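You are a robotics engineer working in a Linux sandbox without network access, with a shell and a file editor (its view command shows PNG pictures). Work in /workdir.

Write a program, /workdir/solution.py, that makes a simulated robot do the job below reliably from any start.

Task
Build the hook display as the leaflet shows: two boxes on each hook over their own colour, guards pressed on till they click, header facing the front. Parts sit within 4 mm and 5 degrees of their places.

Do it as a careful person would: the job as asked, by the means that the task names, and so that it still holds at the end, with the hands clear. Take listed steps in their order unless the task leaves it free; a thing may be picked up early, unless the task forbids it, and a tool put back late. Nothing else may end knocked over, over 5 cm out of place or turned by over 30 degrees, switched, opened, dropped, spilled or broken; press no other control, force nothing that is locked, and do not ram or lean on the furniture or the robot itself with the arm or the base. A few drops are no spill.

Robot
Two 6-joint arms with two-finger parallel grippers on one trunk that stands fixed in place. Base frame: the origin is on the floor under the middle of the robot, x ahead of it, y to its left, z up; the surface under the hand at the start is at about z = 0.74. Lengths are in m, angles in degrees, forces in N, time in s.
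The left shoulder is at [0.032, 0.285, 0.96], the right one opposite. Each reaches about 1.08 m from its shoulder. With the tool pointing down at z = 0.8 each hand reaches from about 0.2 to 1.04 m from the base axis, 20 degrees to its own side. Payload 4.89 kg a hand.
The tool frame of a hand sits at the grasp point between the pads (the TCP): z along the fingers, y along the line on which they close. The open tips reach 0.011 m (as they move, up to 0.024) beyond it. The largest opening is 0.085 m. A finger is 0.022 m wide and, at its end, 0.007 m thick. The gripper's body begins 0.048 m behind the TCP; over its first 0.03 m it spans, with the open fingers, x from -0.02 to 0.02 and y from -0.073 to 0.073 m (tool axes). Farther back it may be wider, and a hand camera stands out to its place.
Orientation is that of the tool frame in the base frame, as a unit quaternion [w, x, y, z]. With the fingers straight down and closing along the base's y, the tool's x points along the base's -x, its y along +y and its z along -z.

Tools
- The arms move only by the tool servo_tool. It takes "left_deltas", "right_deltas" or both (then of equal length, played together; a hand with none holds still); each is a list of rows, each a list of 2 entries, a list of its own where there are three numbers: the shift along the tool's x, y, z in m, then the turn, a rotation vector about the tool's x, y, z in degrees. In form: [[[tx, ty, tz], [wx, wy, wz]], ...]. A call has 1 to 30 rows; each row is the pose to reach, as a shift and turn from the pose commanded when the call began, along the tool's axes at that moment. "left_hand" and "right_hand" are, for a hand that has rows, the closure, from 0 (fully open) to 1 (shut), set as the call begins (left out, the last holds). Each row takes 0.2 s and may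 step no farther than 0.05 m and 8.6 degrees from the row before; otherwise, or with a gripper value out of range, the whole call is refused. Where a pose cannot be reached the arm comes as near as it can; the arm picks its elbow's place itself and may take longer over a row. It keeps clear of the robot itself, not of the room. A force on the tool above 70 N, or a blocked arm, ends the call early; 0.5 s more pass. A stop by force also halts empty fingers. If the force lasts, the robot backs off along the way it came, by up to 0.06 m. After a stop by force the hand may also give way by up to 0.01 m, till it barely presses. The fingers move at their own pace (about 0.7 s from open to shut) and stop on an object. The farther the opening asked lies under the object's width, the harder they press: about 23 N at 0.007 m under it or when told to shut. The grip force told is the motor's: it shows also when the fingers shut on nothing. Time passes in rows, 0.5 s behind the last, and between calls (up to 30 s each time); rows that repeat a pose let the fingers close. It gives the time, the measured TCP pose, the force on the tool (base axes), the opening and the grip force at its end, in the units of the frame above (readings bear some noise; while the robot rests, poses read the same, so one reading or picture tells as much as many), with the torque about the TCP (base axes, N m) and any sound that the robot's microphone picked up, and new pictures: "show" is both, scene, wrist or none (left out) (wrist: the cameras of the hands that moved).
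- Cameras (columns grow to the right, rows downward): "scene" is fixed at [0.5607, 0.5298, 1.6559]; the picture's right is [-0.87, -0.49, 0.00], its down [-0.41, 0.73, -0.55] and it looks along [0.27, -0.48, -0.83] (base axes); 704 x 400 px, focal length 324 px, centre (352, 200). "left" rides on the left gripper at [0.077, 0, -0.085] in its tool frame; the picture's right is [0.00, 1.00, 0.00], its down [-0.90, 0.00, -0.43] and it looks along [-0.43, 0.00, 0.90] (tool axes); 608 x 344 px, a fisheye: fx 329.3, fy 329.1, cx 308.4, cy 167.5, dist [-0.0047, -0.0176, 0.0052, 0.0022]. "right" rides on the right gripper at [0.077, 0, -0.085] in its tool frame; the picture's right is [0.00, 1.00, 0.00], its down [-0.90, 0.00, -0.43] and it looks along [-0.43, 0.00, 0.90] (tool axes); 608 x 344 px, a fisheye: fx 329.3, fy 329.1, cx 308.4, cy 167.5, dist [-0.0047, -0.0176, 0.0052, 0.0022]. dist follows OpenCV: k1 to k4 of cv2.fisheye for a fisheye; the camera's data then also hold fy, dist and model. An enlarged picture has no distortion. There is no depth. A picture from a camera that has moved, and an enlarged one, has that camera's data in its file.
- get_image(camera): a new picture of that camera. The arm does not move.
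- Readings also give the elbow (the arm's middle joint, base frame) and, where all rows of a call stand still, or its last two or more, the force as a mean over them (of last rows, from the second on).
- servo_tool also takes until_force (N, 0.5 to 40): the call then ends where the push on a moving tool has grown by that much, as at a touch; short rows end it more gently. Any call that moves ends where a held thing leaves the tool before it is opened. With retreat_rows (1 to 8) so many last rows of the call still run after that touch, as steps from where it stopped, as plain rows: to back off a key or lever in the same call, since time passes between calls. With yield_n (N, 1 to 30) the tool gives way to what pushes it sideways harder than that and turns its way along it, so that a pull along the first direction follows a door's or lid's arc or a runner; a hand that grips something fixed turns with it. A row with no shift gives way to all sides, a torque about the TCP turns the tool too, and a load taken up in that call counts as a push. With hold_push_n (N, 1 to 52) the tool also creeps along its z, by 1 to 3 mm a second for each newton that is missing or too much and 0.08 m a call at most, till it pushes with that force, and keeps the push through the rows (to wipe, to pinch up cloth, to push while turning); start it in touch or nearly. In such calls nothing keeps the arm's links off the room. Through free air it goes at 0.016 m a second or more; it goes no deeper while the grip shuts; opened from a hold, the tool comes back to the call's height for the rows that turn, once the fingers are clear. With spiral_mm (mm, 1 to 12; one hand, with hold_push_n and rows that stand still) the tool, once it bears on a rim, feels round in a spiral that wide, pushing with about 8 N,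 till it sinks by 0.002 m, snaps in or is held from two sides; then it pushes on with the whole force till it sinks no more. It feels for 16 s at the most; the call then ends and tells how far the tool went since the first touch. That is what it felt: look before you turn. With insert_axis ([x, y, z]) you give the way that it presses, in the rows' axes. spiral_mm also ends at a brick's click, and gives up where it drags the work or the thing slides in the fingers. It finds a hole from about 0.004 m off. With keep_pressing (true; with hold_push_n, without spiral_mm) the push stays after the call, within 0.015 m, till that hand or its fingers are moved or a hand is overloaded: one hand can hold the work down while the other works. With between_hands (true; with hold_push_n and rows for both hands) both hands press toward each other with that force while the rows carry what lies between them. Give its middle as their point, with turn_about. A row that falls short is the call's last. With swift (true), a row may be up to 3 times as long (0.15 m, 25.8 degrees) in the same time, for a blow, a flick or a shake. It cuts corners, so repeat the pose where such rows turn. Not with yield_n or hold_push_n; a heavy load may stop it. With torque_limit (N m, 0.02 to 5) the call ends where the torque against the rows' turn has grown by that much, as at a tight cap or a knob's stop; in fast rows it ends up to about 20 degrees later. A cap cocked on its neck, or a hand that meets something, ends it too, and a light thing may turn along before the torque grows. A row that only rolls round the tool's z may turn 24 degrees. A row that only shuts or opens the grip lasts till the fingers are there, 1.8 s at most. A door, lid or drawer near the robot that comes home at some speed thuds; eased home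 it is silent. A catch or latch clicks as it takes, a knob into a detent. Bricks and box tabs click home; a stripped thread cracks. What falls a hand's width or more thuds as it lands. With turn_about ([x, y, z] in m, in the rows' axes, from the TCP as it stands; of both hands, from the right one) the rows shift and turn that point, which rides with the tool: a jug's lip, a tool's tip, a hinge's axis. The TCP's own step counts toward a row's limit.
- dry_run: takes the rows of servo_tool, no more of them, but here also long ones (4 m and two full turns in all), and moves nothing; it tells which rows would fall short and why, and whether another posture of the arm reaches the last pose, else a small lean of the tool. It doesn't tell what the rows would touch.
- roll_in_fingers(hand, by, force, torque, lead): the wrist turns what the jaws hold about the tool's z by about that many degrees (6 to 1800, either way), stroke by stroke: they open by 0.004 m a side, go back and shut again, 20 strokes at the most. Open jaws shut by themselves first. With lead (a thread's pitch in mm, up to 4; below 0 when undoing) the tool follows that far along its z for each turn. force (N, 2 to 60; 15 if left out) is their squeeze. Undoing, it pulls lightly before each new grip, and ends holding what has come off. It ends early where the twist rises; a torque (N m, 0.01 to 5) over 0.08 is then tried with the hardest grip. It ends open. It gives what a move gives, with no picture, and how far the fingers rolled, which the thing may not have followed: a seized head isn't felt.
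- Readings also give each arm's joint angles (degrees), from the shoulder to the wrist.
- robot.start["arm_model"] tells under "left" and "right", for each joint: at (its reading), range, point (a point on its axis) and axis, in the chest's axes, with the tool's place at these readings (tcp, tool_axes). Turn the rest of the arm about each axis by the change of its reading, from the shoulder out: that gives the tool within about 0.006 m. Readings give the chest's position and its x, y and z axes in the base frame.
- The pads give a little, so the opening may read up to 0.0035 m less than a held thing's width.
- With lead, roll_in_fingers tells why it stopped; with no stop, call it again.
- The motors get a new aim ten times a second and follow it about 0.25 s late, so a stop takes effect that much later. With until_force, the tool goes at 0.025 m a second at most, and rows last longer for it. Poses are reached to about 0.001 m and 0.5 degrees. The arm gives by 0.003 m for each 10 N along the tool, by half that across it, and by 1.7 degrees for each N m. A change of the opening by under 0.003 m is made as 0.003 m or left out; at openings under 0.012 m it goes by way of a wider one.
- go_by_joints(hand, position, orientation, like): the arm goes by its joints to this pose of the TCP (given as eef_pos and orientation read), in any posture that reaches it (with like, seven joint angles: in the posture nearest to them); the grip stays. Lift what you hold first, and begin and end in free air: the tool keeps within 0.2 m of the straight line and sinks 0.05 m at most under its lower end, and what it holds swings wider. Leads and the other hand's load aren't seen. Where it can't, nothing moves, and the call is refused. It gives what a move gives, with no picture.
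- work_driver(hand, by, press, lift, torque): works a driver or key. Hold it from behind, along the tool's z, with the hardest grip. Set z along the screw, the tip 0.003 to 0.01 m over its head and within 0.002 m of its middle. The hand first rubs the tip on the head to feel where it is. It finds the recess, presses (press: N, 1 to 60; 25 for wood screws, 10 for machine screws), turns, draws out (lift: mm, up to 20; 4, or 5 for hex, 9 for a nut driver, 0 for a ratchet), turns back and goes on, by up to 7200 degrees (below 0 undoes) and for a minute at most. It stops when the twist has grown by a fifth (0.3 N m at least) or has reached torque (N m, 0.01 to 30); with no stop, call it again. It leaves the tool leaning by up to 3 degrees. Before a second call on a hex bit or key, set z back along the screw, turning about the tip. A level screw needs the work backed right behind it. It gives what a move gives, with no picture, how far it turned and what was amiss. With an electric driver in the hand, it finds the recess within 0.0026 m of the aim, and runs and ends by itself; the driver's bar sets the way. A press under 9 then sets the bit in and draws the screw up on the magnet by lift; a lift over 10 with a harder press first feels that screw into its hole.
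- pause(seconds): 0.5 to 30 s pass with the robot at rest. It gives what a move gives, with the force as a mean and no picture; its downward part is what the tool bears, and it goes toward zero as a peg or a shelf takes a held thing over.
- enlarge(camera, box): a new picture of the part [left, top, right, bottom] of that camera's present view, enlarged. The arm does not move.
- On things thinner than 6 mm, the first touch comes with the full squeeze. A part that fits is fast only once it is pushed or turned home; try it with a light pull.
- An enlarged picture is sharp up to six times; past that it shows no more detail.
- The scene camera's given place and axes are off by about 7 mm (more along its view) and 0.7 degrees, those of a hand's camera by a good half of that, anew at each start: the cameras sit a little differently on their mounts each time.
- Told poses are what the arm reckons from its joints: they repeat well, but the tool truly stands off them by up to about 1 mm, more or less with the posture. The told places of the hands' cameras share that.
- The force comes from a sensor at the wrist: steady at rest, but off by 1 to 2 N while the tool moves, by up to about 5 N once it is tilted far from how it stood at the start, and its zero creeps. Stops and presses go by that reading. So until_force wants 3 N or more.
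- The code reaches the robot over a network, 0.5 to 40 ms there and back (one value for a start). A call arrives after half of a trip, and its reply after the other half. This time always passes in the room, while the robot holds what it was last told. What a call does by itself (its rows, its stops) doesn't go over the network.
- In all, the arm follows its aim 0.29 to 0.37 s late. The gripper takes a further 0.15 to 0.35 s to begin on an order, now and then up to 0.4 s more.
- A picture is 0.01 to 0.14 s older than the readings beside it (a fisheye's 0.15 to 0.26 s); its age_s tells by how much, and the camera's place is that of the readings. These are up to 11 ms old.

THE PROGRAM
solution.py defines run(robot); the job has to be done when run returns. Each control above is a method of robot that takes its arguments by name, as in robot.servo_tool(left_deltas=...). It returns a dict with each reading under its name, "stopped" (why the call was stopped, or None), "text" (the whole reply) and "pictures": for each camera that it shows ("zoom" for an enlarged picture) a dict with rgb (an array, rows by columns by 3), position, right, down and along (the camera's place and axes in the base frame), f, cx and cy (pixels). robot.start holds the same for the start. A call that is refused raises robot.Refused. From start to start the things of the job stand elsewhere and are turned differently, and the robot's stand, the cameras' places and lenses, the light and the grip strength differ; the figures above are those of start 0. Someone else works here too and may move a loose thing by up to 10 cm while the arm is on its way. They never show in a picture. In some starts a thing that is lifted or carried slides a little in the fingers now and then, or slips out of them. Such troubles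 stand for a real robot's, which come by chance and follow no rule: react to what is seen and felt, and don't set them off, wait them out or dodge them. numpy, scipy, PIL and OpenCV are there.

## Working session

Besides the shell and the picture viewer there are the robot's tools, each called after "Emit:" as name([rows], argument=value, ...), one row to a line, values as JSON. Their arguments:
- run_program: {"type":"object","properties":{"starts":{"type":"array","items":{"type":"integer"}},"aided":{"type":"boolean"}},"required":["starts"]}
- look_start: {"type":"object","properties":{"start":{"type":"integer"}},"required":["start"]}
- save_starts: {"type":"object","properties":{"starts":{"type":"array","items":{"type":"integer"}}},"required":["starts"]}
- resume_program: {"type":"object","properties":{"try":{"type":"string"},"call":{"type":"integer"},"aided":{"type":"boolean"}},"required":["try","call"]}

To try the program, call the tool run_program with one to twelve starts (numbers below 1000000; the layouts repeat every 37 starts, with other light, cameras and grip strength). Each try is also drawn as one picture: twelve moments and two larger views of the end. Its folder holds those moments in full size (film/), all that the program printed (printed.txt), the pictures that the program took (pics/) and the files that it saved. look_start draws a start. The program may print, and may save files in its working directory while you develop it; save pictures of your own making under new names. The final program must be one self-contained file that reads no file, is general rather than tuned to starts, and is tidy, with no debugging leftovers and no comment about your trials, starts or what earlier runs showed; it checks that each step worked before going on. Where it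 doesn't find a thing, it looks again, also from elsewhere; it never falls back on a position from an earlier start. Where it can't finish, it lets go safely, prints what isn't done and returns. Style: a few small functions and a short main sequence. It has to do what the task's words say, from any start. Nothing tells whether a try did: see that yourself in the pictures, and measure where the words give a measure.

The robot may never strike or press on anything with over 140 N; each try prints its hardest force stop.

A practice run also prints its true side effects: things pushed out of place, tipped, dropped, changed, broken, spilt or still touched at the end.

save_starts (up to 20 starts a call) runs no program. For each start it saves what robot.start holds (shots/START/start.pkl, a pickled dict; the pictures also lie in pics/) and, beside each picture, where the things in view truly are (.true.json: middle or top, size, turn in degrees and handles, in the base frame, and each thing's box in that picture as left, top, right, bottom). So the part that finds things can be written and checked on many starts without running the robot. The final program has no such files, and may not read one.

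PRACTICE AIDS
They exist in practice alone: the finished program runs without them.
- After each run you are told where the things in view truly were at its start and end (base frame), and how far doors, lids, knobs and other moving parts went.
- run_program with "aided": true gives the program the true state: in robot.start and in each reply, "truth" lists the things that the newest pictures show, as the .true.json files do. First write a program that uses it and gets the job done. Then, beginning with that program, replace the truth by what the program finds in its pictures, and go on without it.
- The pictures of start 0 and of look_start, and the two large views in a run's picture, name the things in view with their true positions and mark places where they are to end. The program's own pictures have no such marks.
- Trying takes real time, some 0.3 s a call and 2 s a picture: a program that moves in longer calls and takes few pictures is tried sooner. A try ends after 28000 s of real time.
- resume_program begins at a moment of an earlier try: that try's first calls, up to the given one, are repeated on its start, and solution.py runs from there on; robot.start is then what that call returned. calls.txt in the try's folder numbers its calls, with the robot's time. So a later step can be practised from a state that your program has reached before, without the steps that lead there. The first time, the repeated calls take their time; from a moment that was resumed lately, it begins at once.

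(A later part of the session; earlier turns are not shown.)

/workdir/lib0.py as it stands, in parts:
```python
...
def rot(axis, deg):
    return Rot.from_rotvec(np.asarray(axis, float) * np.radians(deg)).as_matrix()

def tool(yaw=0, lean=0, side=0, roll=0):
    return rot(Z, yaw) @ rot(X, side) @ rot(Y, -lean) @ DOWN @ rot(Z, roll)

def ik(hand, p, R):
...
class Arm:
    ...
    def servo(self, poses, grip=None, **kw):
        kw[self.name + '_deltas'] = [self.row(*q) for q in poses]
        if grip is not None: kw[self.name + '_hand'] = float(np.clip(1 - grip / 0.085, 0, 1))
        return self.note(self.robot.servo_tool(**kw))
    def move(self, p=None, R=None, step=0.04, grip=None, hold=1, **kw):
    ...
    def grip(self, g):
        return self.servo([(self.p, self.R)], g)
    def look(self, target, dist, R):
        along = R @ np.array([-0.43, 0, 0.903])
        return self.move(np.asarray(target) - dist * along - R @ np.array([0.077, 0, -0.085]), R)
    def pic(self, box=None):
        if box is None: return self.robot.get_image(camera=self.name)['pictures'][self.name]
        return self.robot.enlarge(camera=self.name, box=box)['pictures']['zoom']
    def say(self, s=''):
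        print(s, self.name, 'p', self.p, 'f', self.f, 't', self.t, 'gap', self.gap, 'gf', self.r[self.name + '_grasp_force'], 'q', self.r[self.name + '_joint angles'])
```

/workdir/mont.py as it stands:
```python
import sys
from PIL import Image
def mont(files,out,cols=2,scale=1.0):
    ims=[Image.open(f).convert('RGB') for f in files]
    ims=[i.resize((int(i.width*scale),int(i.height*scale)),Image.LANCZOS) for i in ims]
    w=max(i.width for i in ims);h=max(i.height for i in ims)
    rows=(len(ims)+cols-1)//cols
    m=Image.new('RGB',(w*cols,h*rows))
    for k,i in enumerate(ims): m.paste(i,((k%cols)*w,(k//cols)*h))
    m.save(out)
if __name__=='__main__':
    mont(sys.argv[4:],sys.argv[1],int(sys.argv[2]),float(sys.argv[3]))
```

View /workdir/v/a.png

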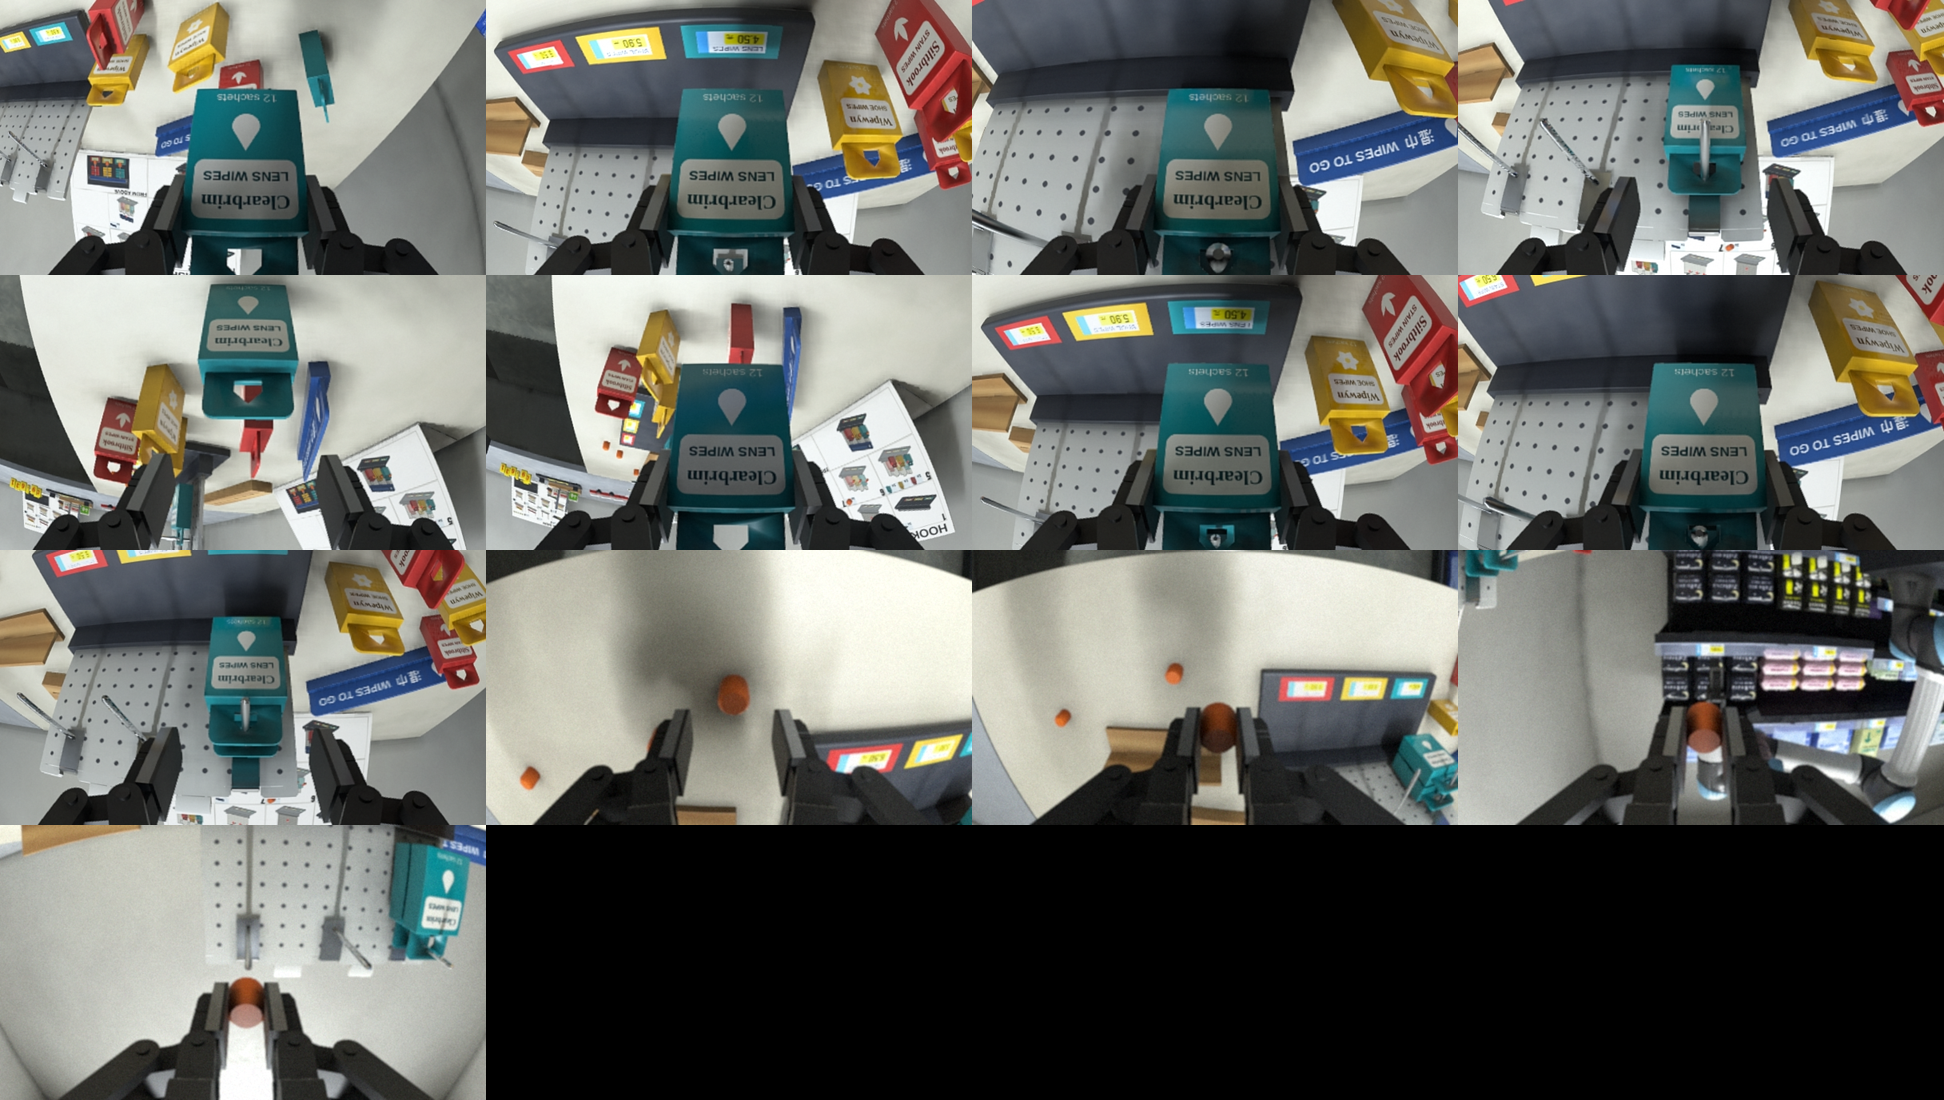

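View /workdir/v/b.png

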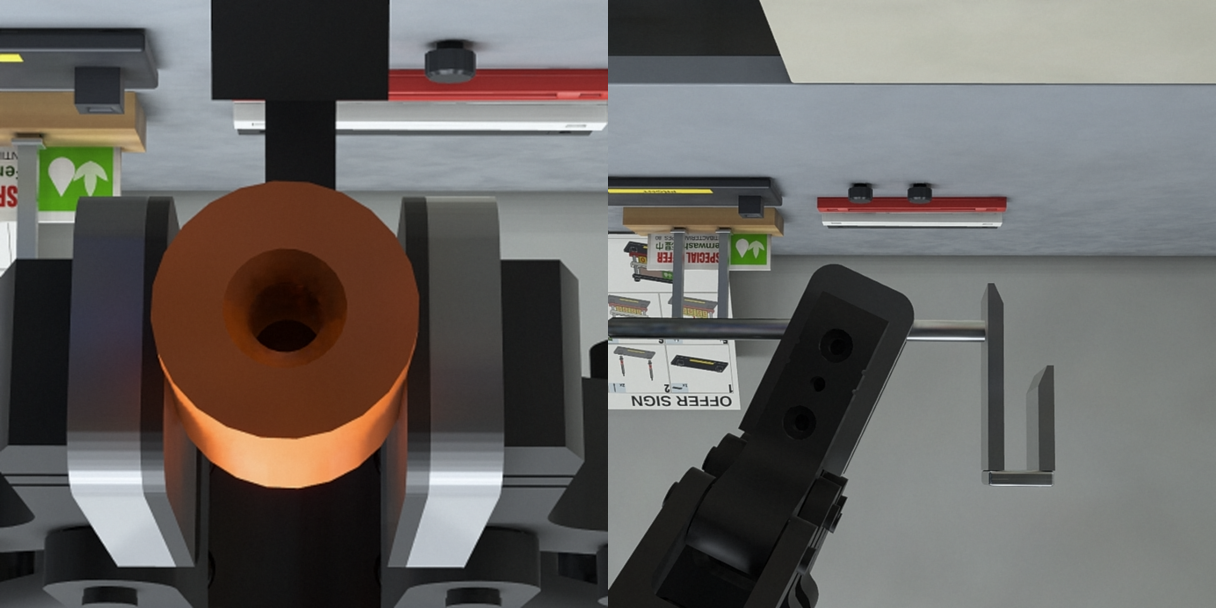

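```bash
cd /workdir; tail -3 runs/006_start5/calls.txt; cat > exp.py <<'EOF'
def tail(r): return r['text'].split('chest axes')[1][58:], [(k, r[k]) for k in r if 'sound' in k]
def run(robot):
    L, R = Arm(robot, 'left'), Arm(robot, 'right')
    R.move([0.715, -0.126, 0.884], tool(0, 90)); R.say()
    for k in range(14):
        r = R.servo([(np.array([R.p[0] + 0.002, -0.126, 0.884]), tool(0, 90))] * 3); print(R.p, R.f, tail(r))
        if R.f[0] < -45: break
    R.pic()
    R.grip(0.035); R.move(R.p - 0.05 * X); R.pic()
    R.move([0.6, -0.4, 1.05], tool(0, 0), grip=0.04)
    # header: (0.922, 0.211) yaw -58
    A = rot(Z, 32); o = np.array([0.922, 0.211, 0.74])
    L.move([0.75, 0.25, 1.0], tool(32, 20)); L.look(o + 0.03 * Z, 0.25, tool(32, 30)); L.pic([150, 10, 470, 330])
    T = rot(Z, 32) @ rot(X, -25) @ tool(-90, 0)
    p = o + 0.052 * Z + A @ [0, 0.03, 0]
    print(ik('left', p, T), ik('left', p + 0.2 * Z, T))
    L.move(p + 0.1 * Z, T, grip=0.03); L.move(p + 0.06 * Z, T); L.pic(); L.move(p, T, step=0.015); L.say(); L.grip(0); L.say(); L.pic(); L.move(L.p + [-0.1, 0, 0.15]); L.say()
    L.move([0.6, 0.1, 1.1], tool(-90, 90)); L.say()
    R.look(L.p + [0, -0.04, 0], 0.25, tool(90, 60)); R.pic(); R.pic([158, 20, 458, 320])
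EOF
cat lib0.py exp.py > solution.py
```

```text
111 158.1 s servo_tool
112 159.4 s servo_tool
113 159.4 s get_image
```

Emit:
resume_program(try="006_start5", call=113, aided=true)

```text
start 5: the program ran to its end; ended at 205 s after 34 calls; force stops 0; side effects: hd guard0 on the floor; hd header is still touched; picture: runs/007_start5/film.png
truly, at the start (base frame, m): peg panel middle [0.994, -0.21, 0.835], turned -101.0 degrees; header sign middle [0.922, 0.211, 0.768], turned -58.0 degrees; display hook middle [0.8, -0.244, 0.779], turned -90.0 degrees; lens wipes box middle [0.691, 0.261, 0.787], turned -87.0 degrees; lens wipes box middle [0.777, 0.339, 0.787], turned -155.0 degrees; display hook middle [0.8, -0.294, 0.779], turned -90.0 degrees; shoe wipes box middle [0.746, 0.217, 0.787], turned -56.0 degrees; shoe wipes box middle [0.775, 0.123, 0.787], turned -91.0 degrees; display hook middle [0.8, -0.344, 0.779], turned -90.0 degrees; stain wipes box middle [0.707, 0.143, 0.787], turned 177.0 degrees; stain wipes box middle [0.822, 0.259, 0.787], turned -70.0 degrees; tip guard middle [0.683, -0.222, 0.75], turned 144.0 degrees; tip guard middle [0.721, -0.27, 0.75], turned -96.0 degrees; tip guard middle [0.784, -0.431, 0.75], turned -86.0 degrees; hook rest middle [0.828, -0.294, 0.768], turned -90.0 degrees; display foot middle [0.795, -0.05, 0.763], turned -90.0 degrees
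truly, at the end (base frame, m): peg panel middle [0.838, -0.051, 0.846], turned -88.0 degrees; header sign middle [0.6, 0.066, 1.117], turned -90.0 degrees; display hook middle [0.796, 0.024, 0.895], turned -88.0 degrees; lens wipes box middle [0.718, 0.188, 0.765], turned 119.0 degrees; lens wipes box middle [0.788, 0.023, 0.847], turned -88.0 degrees; display hook middle [0.798, -0.052, 0.895], turned -88.0 degrees; shoe wipes box middle [0.747, 0.217, 0.787], turned -57.0 degrees; shoe wipes box middle [0.775, 0.123, 0.787], turned -91.0 degrees; display hook middle [0.801, -0.128, 0.895], turned -88.0 degrees; stain wipes box middle [0.707, 0.14, 0.787], turned 171.0 degrees; stain wipes box middle [0.822, 0.26, 0.787], turned -65.0 degrees; tip guard middle [0.721, -0.27, 0.75], turned -96.0 degrees; tip guard middle [0.784, -0.431, 0.75], turned -86.0 degrees; display foot middle [0.799, -0.052, 0.763], turned -88.0 degrees
 right p [ 0.715  -0.1261  0.8835] f [-1.6  2.3 -4.7] t [ 0.02 -0.68 -0.39] gap 0.0 gf 34.2 q [20.2, 62.2, 0.0, 100.9, 253.2, 110.4, -0.2]
[ 0.7172 -0.1253  0.8836] [-1.4  1.8 -4.7] ('', [])
[ 0.7191 -0.1266  0.8849] [-0.9  2.  -4.2] ('', [])
[ 0.7215 -0.1259  0.8835] [-1.6  2.2 -5. ] ('', [])
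[ 0.7234 -0.126   0.8837] [-1.4  2.4 -4.4] ('', [])
[ 0.7252 -0.1262  0.8846] [-1.5  2.1 -4.5] ('', [])
[ 0.7274 -0.1257  0.8837] [-2.   2.2 -5.4] ('', [])
[ 0.7282 -0.1257  0.8845] [-4.2  1.9 -4.5] (']]', [])
[ 0.7289 -0.1256  0.884 ] [-8.1  2.5 -3. ] (']]', [])
[ 0.7294 -0.1256  0.8843] [-12.    2.4  -2.8] (']]', [])
[ 0.7304 -0.1263  0.8844] [-14.5   3.   -2.7] (']]', [])
[ 0.7325 -0.127   0.8847] [-15.7   0.9  -1.5] (']]', [])
[ 0.7335 -0.1268  0.8844] [-17.9  -1.4   0.9] ('01, 1.0]]', [])
[ 0.7363 -0.1258  0.8841] [-16.8  -1.6  -0.5] ('01, 1.0]]', [])
[ 0.738  -0.1261  0.8848] [-17.4  -2.4   0.2] ('01, 1.0]]', [])
(array([ -2.6984,  56.5957,   0.    ,  64.9188, 134.37  ,  68.374 , -58.2331]), np.float64(0.12741092604103244)) (array([ -2.6984,  45.4887,   0.    ,  54.6299, 112.9741,  68.374 , -58.2331]), np.float64(0.09093944178098767))
 left p [0.9063 0.2366 0.7927] f [0.5 0.2 1. ] t [-0.01  0.08  0.02] gap 0.0304 gf 0.1 q [-2.6, 56.5, 0.0, 65.1, 134.7, 68.7, -57.8]
 left p [0.9062 0.2367 0.7926] f [0.  0.  0.8] t [-0.03  0.01  0.03] gap 0.0041 gf 39.2 q [-2.6, 56.5, 0.0, 65.1, 134.7, 68.7, -57.8]
 left p [0.8061 0.2367 0.9427] f [0.2 0.  0.1] t [0.02 0.03 0.04] gap 0.0041 gf 39.2 q [-3.0, 33.7, 0.0, 82.6, 129.3, 68.6, -58.2]
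 left p [0.6001 0.1012 1.1002] f [-1.4 -1.2 -0.7] t [ 0.04 -0.1   0.28] gap 0.0041 gf 38.9 q [-6.1, 22.3, 0.0, 90.4, 26.7, 6.4, -176.1]
```

```bash
cd /workdir; P=runs/007_start5/pics; ls $P runs/007_start5/film| grep png | tr '\n' ' '; python3 mont.py v/a.png 3 0.9 $(ls $P/*.png | tail -n 6); sed -n 60,120p runs/007_start5/calls.txt | tr '\n' ';'
```

```text
00_33s.png 01_45s.png 02_56s.png 03_74s.png 04_86s.png 05_99s.png 06_113s.png 07_126s.png 08_142s.png 09_168s.png 10_192s.png 11_205s.png 140_right.png 158_right.png 162_right.png 166_zoom.png 170_left.png 173_left.png 178_right.png 179_zoom.png 60 82.3 s servo_tool;61 83.5 s servo_tool;62 84.8 s servo_tool;63 86.2 s servo_tool;64 86.2 s get_image;65 89.1 s servo_tool;66 91.2 s servo_tool;67 92.4 s servo_tool;68 92.4 s get_image;69 94.1 s servo_tool;70 95.5 s servo_tool;71 97.1 s servo_tool;72 97.2 s get_image;73 99.4 s servo_tool;74 100.8 s servo_tool;75 100.8 s get_image;76 104.9 s servo_tool;77 104.9 s get_image;78 107.0 s servo_tool;79 108.4 s servo_tool;80 109.7 s servo_tool;81 109.7 s get_image;82 112.7 s servo_tool;83 114.2 s servo_tool;84 114.2 s get_image;85 115.9 s servo_tool;86 117.3 s servo_tool;87 119.0 s servo_tool;88 119.0 s get_image;89 121.8 s servo_tool;90 123.3 s servo_tool;91 123.3 s get_image;92 126.4 s servo_tool;93 126.4 s get_image;94 128.1 s servo_tool;95 129.4 s servo_tool;96 130.6 s servo_tool;97 130.7 s get_image;98 133.5 s servo_tool;99 135.9 s servo_tool;100 137.0 s servo_tool;101 137.0 s get_image;102 138.7 s servo_tool;103 140.1 s servo_tool;104 141.8 s servo_tool;105 141.8 s get_image;106 143.4 s servo_tool;107 143.4 s get_image;108 147.3 s servo_tool;109 147.3 s enlarge;110 151.2 s servo_tool;111 154.6 s servo_tool;112 155.9 s servo_tool;113 155.9 s get_image;114 159.2 s servo_tool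;115 160.4 s servo_tool;116 161.7 s servo_tool;117 162.9 s servo_tool;118 164.1 s servo_tool;119 165.4 s servo_tool;120 166.6 s servo_tool;
```

View /workdir/runs/007_start5/film.png

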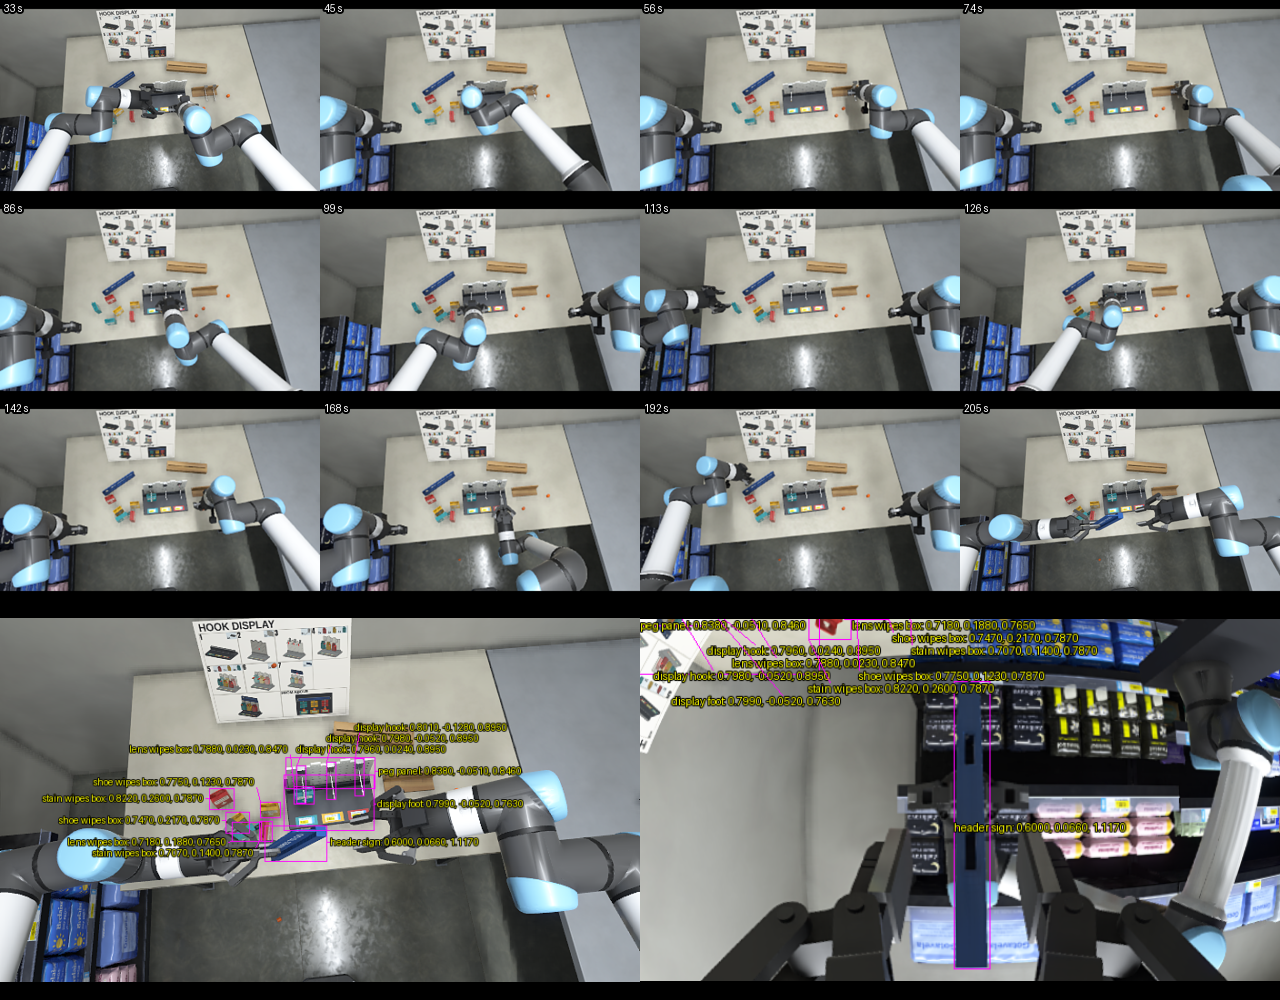

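View /workdir/v/a.png

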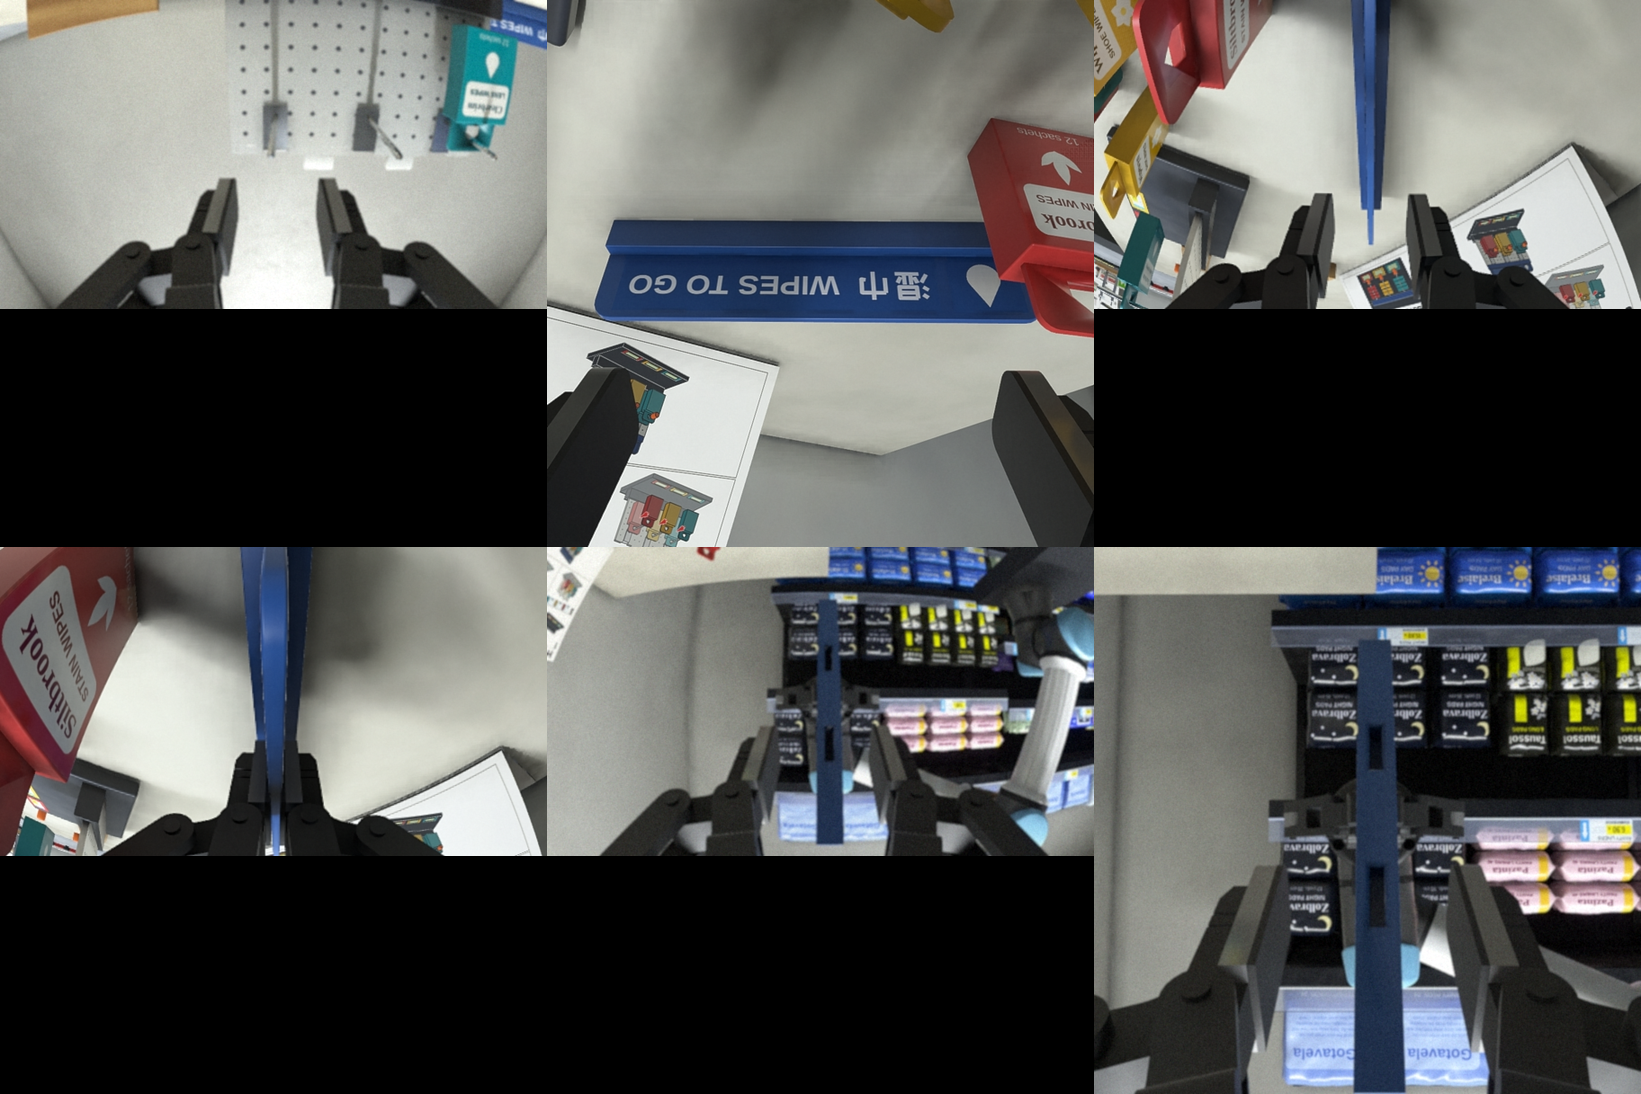

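```bash
cd /workdir; cat > exp.py <<'EOF'
def truth(r, name): return [t for t in r['truth'] if t['name'] == name]
def tail(r): return [l for l in r['text'].split('\n') if not l.startswith(('left', 'right', 'chest', 'clock'))], [k for k in r if not k.startswith(('left', 'right', 'chest', 'clock', 'text', 'stopped', 'truth', 'pictures'))]
def run(robot):
    L, R = Arm(robot, 'left'), Arm(robot, 'right')
    st = robot.start
    pan = truth(st, 'peg panel')[0]; foot = np.array(truth(st, 'display foot')[0]['centre'])
    yaw = pan['yaw'] + 90; A = rot(Z, yaw); o = np.array(pan['centre'][:2] + [0.746])
    g = np.array([-0.0012, -0.038, 0.1857]); T = tool(yaw, 45)
    R.move(o + A @ g - 0.07 * T[:, 2], T, grip=0.042); R.move(o + A @ g - 0.04 * T[:, 2], T)
    R.move(o + A @ g, T, step=0.015); R.grip(0.0)
    R.move(R.p + 0.07 * Z, step=0.015)
    slot = np.array([foot[0] + 0.040, foot[1], 0.756])
    R.move(slot + g + 0.06 * Z, tool(0, 45)); R.move(slot + g + 0.04 * Z, tool(0, 45))
    r = R.move(slot + g - 0.012 * Z, step=0.005, until_force=8); print('panel', R.p - slot - g, R.gap)
    R.grip(0.042); R.move(R.p - 0.06 * R.R[:, 2])
    h = truth(st, 'display hook')[0]; yaw = h['yaw'] + 90; A = rot(Z, yaw); T = tool(yaw, 25)
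    o = np.array(h['centre'][:2] + [0.799]) + A @ [0.039, 0, 0]
    g = np.array([-0.034, 0, -0.031]) - 0.014 * tool(0, 25)[:, 2]
    R.move(R.p + [-0.05, 0, 0.05]); R.move(o + A @ g + 0.15 * Z, T, grip=0.02)
    R.move(o + A @ g + 0.05 * Z, T); R.move(o + A @ g, T, step=0.015); R.grip(0); R.move(R.p + 0.05 * Z, step=0.01); R.move(R.p + [-0.04, 0, 0.1])
    o = slot + [0, 0, 0.160]
    R.move(o + g + [-0.02, 0, 0.05], tool(0, 25)); R.move(o + g + [-0.006, 0, 0.024], tool(0, 25))
    R.move(o + g + [0.0005, 0, 0.024], step=0.002)
    R.move(R.p + [0, 0, -0.03], step=0.004, until_force=8); print('hook', R.p - o - g, R.gap)
    R.grip(0.02); R.move(R.p - 0.06 * R.R[:, 2])
    o = np.array(truth(st, 'tip guard')[0]['centre']) - 0.01 * Z
    R.move(o + [0, 0, 0.2], tool(0, 0), grip=0.04); R.move(o + [0, 0, 0.06], tool(0, 0)); R.move(o + [0, 0, 0.029], step=0.01); R.grip(0); R.move(R.p + 0.1 * Z)
    tip = slot + [-0.0855, 0, 0.128]
    R.move(tip - 0.05 * X, tool(0, 90)); R.move(tip - 0.035 * X, tool(0, 90)); R.say('guard')
    p = foot + [-0.05, 0.11, -0.007]; T = tool(0, 15, 30)
    L.move(p - 0.024 * T[:, 2] + 0.15 * Z, T, grip=0); L.move(p - 0.024 * T[:, 2] + 0.02 * Z, T); L.move(L.p - 0.03 * Z, until_force=8); L.say('down')
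    r = L.servo([(L.p, L.R)] * 8, hold_push_n=45, keep_pressing=True, ); L.say('press'); print(tail(r))
    f0 = R.f.copy()
    for k in range(30):
        r = R.servo([(np.array([R.p[0] + 0.0015, R.p[1], R.p[2]]), R.R)] * 3); print(R.p + 0.029 * X - tip, R.f - f0, tail(r) if any(tail(r)) else '')
        if R.f[0] - f0[0] < -42: break
    R.pic()
    R.move(R.p - 0.005 * X); R.grip(0.035); R.move(R.p - 0.05 * X); R.pic()
    L.move(L.p + 0.15 * Z); robot.get_image(camera='scene')
EOF
cat lib0.py exp.py > solution.py
```

```text
(no output)
```

Emit:
run_program(starts=[12,10,18], aided=true)

```text
start 12: the program ran to its end; ended at 103 s after 71 calls; force stops 1, the hardest at 70 N; side effects: pressed on side bench with the arm or base; picture: runs/008_start12/film.png
truly, at the start (base frame, m): peg panel middle [1.002, -0.33, 0.835], turned -87.0 degrees; header sign middle [0.978, -0.066, 0.768], turned -89.0 degrees; display hook middle [0.802, -0.304, 0.779], turned -87.0 degrees; lens wipes box middle [0.667, 0.182, 0.787], turned -73.0 degrees; lens wipes box middle [0.743, 0.242, 0.787], turned -58.0 degrees; display hook middle [0.804, -0.354, 0.779], turned -87.0 degrees; shoe wipes box middle [0.706, 0.372, 0.787], turned -54.0 degrees; shoe wipes box middle [0.945, 0.09, 0.787], turned 2.0 degrees; display hook middle [0.807, -0.404, 0.779], turned -87.0 degrees; stain wipes box middle [0.675, 0.06, 0.787], turned -104.0 degrees; stain wipes box middle [0.823, 0.292, 0.787], turned -57.0 degrees; tip guard middle [0.722, -0.208, 0.75], turned -113.0 degrees; tip guard middle [0.703, -0.32, 0.75], turned -97.0 degrees; tip guard middle [0.696, -0.42, 0.75], turned -125.0 degrees; display foot middle [0.795, -0.05, 0.763],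 turned -90.0 degrees; hook rest middle [0.832, -0.353, 0.768], turned -87.0 degrees
truly, at the end (base frame, m): peg panel middle [0.834, -0.05, 0.846], turned -90.0 degrees; header sign middle [0.978, -0.066, 0.768], turned -89.0 degrees; display hook middle [0.795, -0.049, 0.895], turned -90.0 degrees; lens wipes box middle [0.667, 0.182, 0.787], turned -73.0 degrees; lens wipes box middle [0.743, 0.242, 0.787], turned -58.0 degrees; display hook middle [0.804, -0.354, 0.779], turned -87.0 degrees; shoe wipes box middle [0.706, 0.372, 0.787], turned -54.0 degrees; shoe wipes box middle [0.945, 0.09, 0.787], turned 2.0 degrees; display hook middle [0.807, -0.404, 0.779], turned -87.0 degrees; stain wipes box middle [0.675, 0.06, 0.787], turned -104.0 degrees; stain wipes box middle [0.823, 0.292, 0.787], turned -57.0 degrees; tip guard middle [0.747, -0.079, 0.764], turned 78.0 degrees; tip guard middle [0.703, -0.32, 0.75], turned -97.0 degrees; tip guard middle [0.696, -0.42, 0.75], turned -125.0 degrees; display foot middle [0.795, -0.05, 0.763], turned -90.0 degrees; hook rest middle [0.832, -0.352, 0.768], turned -87.0 degrees
  0.1  0.2] (['the right forearm leant on something, up to 80 N', 'hardest press of base, trunk or arm so far: 83 N', 'stops so far: 8, the hardest at 70 N', 'stopped in row 3 (right hand): the arm was blocked (forearm on something outside); the commanded pose is now the measured one'], ['the right forearm leant on something, up to 80 N', 'hardest press of base, trunk or arm so far', 'stops so far'])
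[ 0.0025  0.0031 -0.0379] [ 0.  -0.4 -0.6] (['the right forearm leant on something, up to 48 N', 'hardest press of base, trunk or arm so far: 83 N', 'stops so far: 8, the hardest at 70 N'], ['the right forearm leant on something, up to 48 N', 'hardest press of base, trunk or arm so far', 'stops so far'])
[ 0.0027  0.0034 -0.0384] [-0.1 -0.3 -0.7] (['the right forearm leant on something, up to 67 N', 'hardest press of base, trunk or arm so far: 83 N', 'stops so far: 8, the hardest at 70 N'], ['the right forearm leant on something, up to 67 N', 'hardest press of base, trunk or arm so far', 'stops so far'])
[ 0.0025  0.0036 -0.038 ] [-0.3 -0.2 -0.8] (['the right forearm leant on something, up to 82 N', 'hardest press of base, trunk or arm so far: 83 N', 'stops so far: 9, the hardest at 70 N', 'stopped in row 3 (right hand): the arm was blocked (forearm on something outside); the commanded pose is now the measured one'], ['the right forearm leant on something, up to 82 N', 'hardest press of base, trunk or arm so far', 'stops so far'])
[ 0.0026  0.0036 -0.0384] [ 0.  -0.2 -0.8] (['the right forearm leant on something, up to 77 N', 'hardest press of base, trunk or arm so far: 83 N', 'stops so far: 9, the hardest at 70 N'], ['the right forearm leant on something, up to 77 N', 'hardest press of base, trunk or arm so far', 'stops so far'])
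[ 0.0023  0.0039 -0.0386] [ 0.6 -0.4  0. ] (['the right forearm leant on something, up to 81 N', 'hardest press of base, trunk or arm so far: 83 N', 'stops so far: 10, the hardest at 70 N', 'stopped in row 2 (right hand): the arm was blocked (forearm on something outside); the commanded pose is now the measured one'], ['the right forearm leant on something, up to 81 N', 'hardest press of base, trunk or arm so far', 'stops so far'])
[ 0.0024  0.0049 -0.0401] [-0.4 -0.4 -0.7] (['the right forearm leant on something, up to 46 N', 'hardest press of base, trunk or arm so far: 83 N', 'stops so far: 10, the hardest at 70 N'], ['the right forearm leant on something, up to 46 N', 'hardest press of base, trunk or arm so far', 'stops so far'])

start 10: the program ran to its end; ended at 99 s after 71 calls; force stops 1, the hardest at 74 N; side effects: pressed on side bench with the arm or base; picture: runs/008_start10/film.png
truly, at the start (base frame, m): peg panel middle [1.012, -0.323, 0.835], turned -88.0 degrees; header sign middle [1.003, -0.048, 0.768], turned 84.0 degrees; display hook middle [0.879, -0.295, 0.779], turned -118.0 degrees; lens wipes box middle [0.825, 0.152, 0.787], turned -90.0 degrees; lens wipes box middle [0.845, 0.265, 0.787], turned -51.0 degrees; display hook middle [0.855, -0.339, 0.779], turned -118.0 degrees; shoe wipes box middle [0.72, 0.319, 0.787], turned -88.0 degrees; shoe wipes box middle [0.916, 0.125, 0.787], turned -118.0 degrees; display hook middle [0.832, -0.383, 0.779], turned -118.0 degrees; stain wipes box middle [0.763, 0.107, 0.787], turned -76.0 degrees; stain wipes box middle [0.916, 0.209, 0.787], turned -84.0 degrees; tip guard middle [0.7, -0.244, 0.75], turned -55.0 degrees; tip guard middle [0.748, -0.321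, 0.75], turned -120.0 degrees; tip guard middle [0.758, -0.446, 0.75], turned 49.0 degrees; hook rest middle [0.88, -0.352, 0.768], turned -118.0 degrees; display foot middle [0.845, -0.1, 0.763], turned -90.0 degrees
truly, at the end (base frame, m): peg panel middle [1.012, -0.328, 0.846], turned -88.0 degrees; header sign middle [1.003, -0.048, 0.768], turned 84.0 degrees; display hook middle [0.825, -0.082, 0.763], turned -175.0 degrees; lens wipes box middle [0.825, 0.152, 0.787], turned -90.0 degrees; lens wipes box middle [0.845, 0.265, 0.787], turned -51.0 degrees; display hook middle [0.855, -0.339, 0.779], turned -118.0 degrees; shoe wipes box middle [0.72, 0.319, 0.787], turned -88.0 degrees; shoe wipes box middle [0.916, 0.125, 0.787], turned -118.0 degrees; display hook middle [0.832, -0.383, 0.779], turned -118.0 degrees; stain wipes box middle [0.763, 0.107, 0.787], turned -76.0 degrees; stain wipes box middle [0.916, 0.209, 0.787], turned -84.0 degrees; tip guard middle [0.753, -0.107, 0.748], turned 9.0 degrees; tip guard middle [0.748, -0.321, 0.75], turned -120.0 degrees; tip guard middle [0.758, -0.446, 0.75], turned 49.0 degrees; display foot middle [0.845, -0.1, 0.763], turned -90.0 degrees; hook rest middle [0.88, -0.352, 0.768], turned -118.0 degrees
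arm leant on something, up to 36 N', 'hardest press of base, trunk or arm so far', 'stops so far'])
[ 0.0172  0.0009 -0.0345] [ 0.8 -0.2 -1.1] (['the right forearm leant on something, up to 66 N', 'hardest press of base, trunk or arm so far: 83 N', 'stops so far: 4, the hardest at 74 N'], ['the right forearm leant on something, up to 66 N', 'hardest press of base, trunk or arm so far', 'stops so far'])
[ 0.0166  0.0017 -0.0355] [-0.3  0.  -0.5] (['the right forearm leant on something, up to 80 N', 'hardest press of base, trunk or arm so far: 83 N', 'stops so far: 5, the hardest at 74 N', 'stopped in row 3 (right hand): the arm was blocked (forearm on something outside); the commanded pose is now the measured one'], ['the right forearm leant on something, up to 80 N', 'hardest press of base, trunk or arm so far', 'stops so far'])
[ 0.0167  0.0023 -0.0358] [ 0.5  0.2 -0.1] (['the right forearm leant on something, up to 16 N', 'hardest press of base, trunk or arm so far: 83 N', 'stops so far: 5, the hardest at 74 N'], ['the right forearm leant on something, up to 16 N', 'hardest press of base, trunk or arm so far', 'stops so far'])
[ 0.0168  0.0025 -0.0361] [ 0.5  0.2 -0.1] (['the right forearm leant on something, up to 32 N', 'hardest press of base, trunk or arm so far: 83 N', 'stops so far: 5, the hardest at 74 N'], ['the right forearm leant on something, up to 32 N', 'hardest press of base, trunk or arm so far', 'stops so far'])
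[ 0.0175  0.0027 -0.0369] [-0.5 -0.3 -0.1] (['the right forearm leant on something, up to 72 N', 'hardest press of base, trunk or arm so far: 83 N', 'stops so far: 5, the hardest at 74 N'], ['the right forearm leant on something, up to 72 N', 'hardest press of base, trunk or arm so far', 'stops so far'])
[ 0.0167  0.0033 -0.0382] [ 0.4 -0.4 -0.2] (['the right forearm leant on something, up to 80 N', 'hardest press of base, trunk or arm so far: 83 N', 'stops so far: 6, the hardest at 74 N', 'stopped in row 3 (right hand): the arm was blocked (forearm on something outside); the commanded pose is now the measured one'], ['the right forearm leant on something, up to 80 N', 'hardest press of base, trunk or arm so far', 'stops so far'])
[ 0.0168  0.0038 -0.0382] [ 0.5 -0.4 -0.8] (['the right forearm leant on something, up to 22 N', 'hardest press of base, trunk or arm so far: 83 N', 'stops so far: 6, the hardest at 74 N'], ['the right forearm leant on something, up to 22 N', 'hardest press of base, trunk or arm so far', 'stops so far'])

start 18: the program ran to its end; ended at 105 s after 71 calls; force stops 1, the hardest at 74 N; side effects: pressed on side bench with the arm or base; picture: runs/008_start18/film.png
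truly, at the start (base frame, m): peg panel middle [0.959, -0.369, 0.835], turned -94.0 degrees; header sign middle [0.961, 0.005, 0.768], turned -73.0 degrees; display hook middle [0.819, -0.341, 0.779], turned -103.0 degrees; lens wipes box middle [0.769, 0.229, 0.787], turned -82.0 degrees; lens wipes box middle [0.784, 0.336, 0.787], turned -129.0 degrees; display hook middle [0.808, -0.39, 0.779], turned -103.0 degrees; shoe wipes box middle [0.713, 0.172, 0.787], turned -142.0 degrees; shoe wipes box middle [0.829, 0.091, 0.787], turned -113.0 degrees; display hook middle [0.796, -0.439, 0.779], turned -103.0 degrees; stain wipes box middle [0.742, 0.087, 0.787], turned -76.0 degrees; stain wipes box middle [0.847, 0.233, 0.787], turned -114.0 degrees; tip guard middle [0.704, -0.317, 0.75], turned 76.0 degrees; tip guard middle [0.729, -0.278, 0.75], turned -113.0 degrees; tip guard middle [0.648, -0.396, 0.75], turned -86.0 degrees; display foot middle [0.795, -0.1, 0.763], turned -90.0 degrees; hook rest middle [0.835, -0.396, 0.768], turned -103.0 degrees
truly, at the end (base frame, m): peg panel middle [0.835, -0.1, 0.845], turned -90.0 degrees; header sign middle [0.961, 0.005, 0.768], turned -73.0 degrees; display hook middle [0.796, -0.101, 0.896], turned -90.0 degrees; lens wipes box middle [0.769, 0.229, 0.787], turned -82.0 degrees; lens wipes box middle [0.784, 0.336, 0.787], turned -129.0 degrees; display hook middle [0.808, -0.39, 0.779], turned -103.0 degrees; shoe wipes box middle [0.713, 0.172, 0.787], turned -142.0 degrees; shoe wipes box middle [0.829, 0.091, 0.787], turned -113.0 degrees; display hook middle [0.797, -0.439, 0.779], turned -103.0 degrees; stain wipes box middle [0.742, 0.087, 0.787], turned -76.0 degrees; stain wipes box middle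 [0.847, 0.233, 0.787], turned -114.0 degrees; tip guard middle [0.765, -0.081, 0.764], turned 89.0 degrees; tip guard middle [0.729, -0.278, 0.75], turned -113.0 degrees; tip guard middle [0.648, -0.396, 0.75], turned -86.0 degrees; display foot middle [0.795, -0.1, 0.763], turned -90.0 degrees; hook rest middle [0.835, -0.396, 0.768], turned -103.0 degrees
st press of base, trunk or arm so far: 84 N', 'stops so far: 6, the hardest at 74 N', 'stopped in row 3 (right hand): the arm was blocked (forearm on something outside); the commanded pose is now the measured one'], ['the right forearm leant on something, up to 84 N', 'hardest press of base, trunk or arm so far', 'stops so far'])
[ 0.0145 -0.0011 -0.0296] [ 0.5  0.4 -0.2] (['the right forearm leant on something, up to 84 N', 'hardest press of base, trunk or arm so far: 84 N', 'stops so far: 7, the hardest at 74 N', 'stopped in row 3 (right hand): the arm was blocked (forearm on something outside); the commanded pose is now the measured one'], ['the right forearm leant on something, up to 84 N', 'hardest press of base, trunk or arm so far', 'stops so far'])
[ 0.0145 -0.0011 -0.0297] [0.7 0.4 0.1] (['the right forearm leant on something, up to 84 N', 'hardest press of base, trunk or arm so far: 84 N', 'stops so far: 8, the hardest at 74 N', 'stopped in row 3 (right hand): the arm was blocked (forearm on something outside); the commanded pose is now the measured one'], ['the right forearm leant on something, up to 84 N', 'hardest press of base, trunk or arm so far', 'stops so far'])
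[ 0.0145 -0.0011 -0.0296] [0.7 0.2 0.1] (['the right forearm leant on something, up to 84 N', 'hardest press of base, trunk or arm so far: 84 N', 'stops so far: 9, the hardest at 74 N', 'stopped in row 3 (right hand): the arm was blocked (forearm on something outside); the commanded pose is now the measured one'], ['the right forearm leant on something, up to 84 N', 'hardest press of base, trunk or arm so far', 'stops so far'])
[ 0.0145 -0.0011 -0.0297] [0.7 0.1 0.1] (['the right forearm leant on something, up to 84 N', 'hardest press of base, trunk or arm so far: 84 N', 'stops so far: 10, the hardest at 74 N', 'stopped in row 3 (right hand): the arm was blocked (forearm on something outside); the commanded pose is now the measured one'], ['the right forearm leant on something, up to 84 N', 'hardest press of base, trunk or arm so far', 'stops so far'])
[ 0.0145 -0.0011 -0.0297] [ 0.2  0.2 -0.1] (['the right forearm leant on something, up to 84 N', 'hardest press of base, trunk or arm so far: 84 N', 'stops so far: 11, the hardest at 74 N', 'stopped in row 3 (right hand): the arm was blocked (forearm on something outside); the commanded pose is now the measured one'], ['the right forearm leant on something, up to 84 N', 'hardest press of base, trunk or arm so far', 'stops so far'])
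```

```bash
cd /workdir; for s in 12 10 18; do head -9 runs/008_start$s/printed.txt | cut -c1-220; echo; done
```

```text
STOP stopped in row 12 (right hand): the force on the tool changed by as much as was asked; the commanded pose now lies on the row's line, as far along as the tool got
panel [ 0.0004 -0.0006 -0.0002] 0.0255
STOP stopped in row 9 (right hand): the force on the tool changed by as much as was asked; the commanded pose now lies on the row's line, as far along as the tool got
hook [ 0.0004 -0.0004  0.0001] 0.0044
guard right p [ 0.7153 -0.0501  0.8831] f [0.3 5.3 4.2] t [-0.04  0.62 -0.68] gap 0.0163 gf 20.9 q [27.8, 64.4, 0.0, 92.3, 246.7, 117.8, 0.1]
STOP stopped in row 5 (left hand): the force on the tool passed its limit at 70 N (the readings are from after the stop) (hand on the other arm); the commanded pose is now the measured one
STOP stopped in row 1 (left hand): the force on the tool changed by as much as was asked (hand on the other arm); the commanded pose now lies on the row's line, as far along as the tool got
down left p [0.7436 0.0418 0.8291] f [-0.3  0.9  1.8] t [-0.15 -0.03 -0.05] gap 0.0 gf 0.0 q [26.8, 49.6, 0.0, 70.7, 125.4, 115.5, 21.6]
press left p [0.7558 0.0597 0.7867] f [-0.5 -0.2  1.2] t [-0.03 -0.01 -0.02] gap 0.0 gf 0.1 q [25.4, 53.1, 0.0, 71.5, 130.1, 116.2, 19.9]

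STOP stopped in row 6 (right hand): the held thing left the tool; the commanded pose is now the measured one
panel [ 0.      0.0003 -0.013 ] 0.0
hook [ 0.0008 -0.0001 -0.0052] 0.0045
guard right p [ 0.7648 -0.0999  0.8835] f [-0.9 -0.9  1.5] t [0.08 0.22 0.01] gap 0.0177 gf 28.9 q [20.9, 64.8, 0.0, 90.8, 245.5, 110.9, -0.2]
STOP stopped in row 1 (left hand): the force on the tool passed its limit at 74 N (the readings are from after the stop) (hand on the other arm); the commanded pose is now the measured one
down left p [ 0.7936 -0.01    0.8286] f [-0.5  1.6  0.9] t [-0.24 -0.07 -0.02] gap 0.0 gf 0.1 q [27.5, 58.5, 0.0, 52.5, 116.3, 112.5, 22.1]
press left p [0.8058 0.0083 0.7869] f [0.  0.9 0.6] t [-0.16 -0.02  0.01] gap 0.0 gf 0.1 q [26.7, 61.9, 0.0, 52.9, 120.2, 114.6, 21.2]
(['stops so far: 1, the hardest at 74 N'], ['stops so far'])
[-0.0033 -0.003  -0.0303] [ 0.3 -0.8 -0.8] (['stops so far: 1, the hardest at 74 N'], ['stops so far'])

STOP stopped in row 8 (right hand): the force on the tool changed by as much as was asked; the commanded pose now lies on the row's line, as far along as the tool got
panel [-0.     -0.      0.0119] 0.0259
STOP stopped in row 9 (right hand): the force on the tool changed by as much as was asked; the commanded pose now lies on the row's line, as far along as the tool got
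hook [ 0.0001 -0.0008 -0.0001] 0.0043
guard right p [ 0.7144 -0.1004  0.8834] f [1.6 2.  2.1] t [ 0.03  0.28 -0.22] gap 0.0173 gf 39.7 q [22.9, 62.7, 0.0, 98.5, 251.1, 112.8, 0.0]
STOP stopped in row 1 (left hand): the force on the tool passed its limit at 74 N (the readings are from after the stop) (hand on the other arm); the commanded pose is now the measured one
down left p [ 0.7433 -0.0072  0.8285] f [1.2 3.6 0.2] t [-0.24  0.11 -0.07] gap 0.0085 gf 0.0 q [28.8, 52.4, 0.0, 63.9, 120.6, 111.8, 23.8]
press left p [0.7557 0.0072 0.7886] f [-0.1 -0.3 -0.4] t [ 0.05 -0.01  0.01] gap 0.0 gf 0.0 q [28.4, 56.2, 0.0, 63.9, 124.4, 114.9, 23.2]
(['stops so far: 1, the hardest at 74 N'], ['stops so far'])
```

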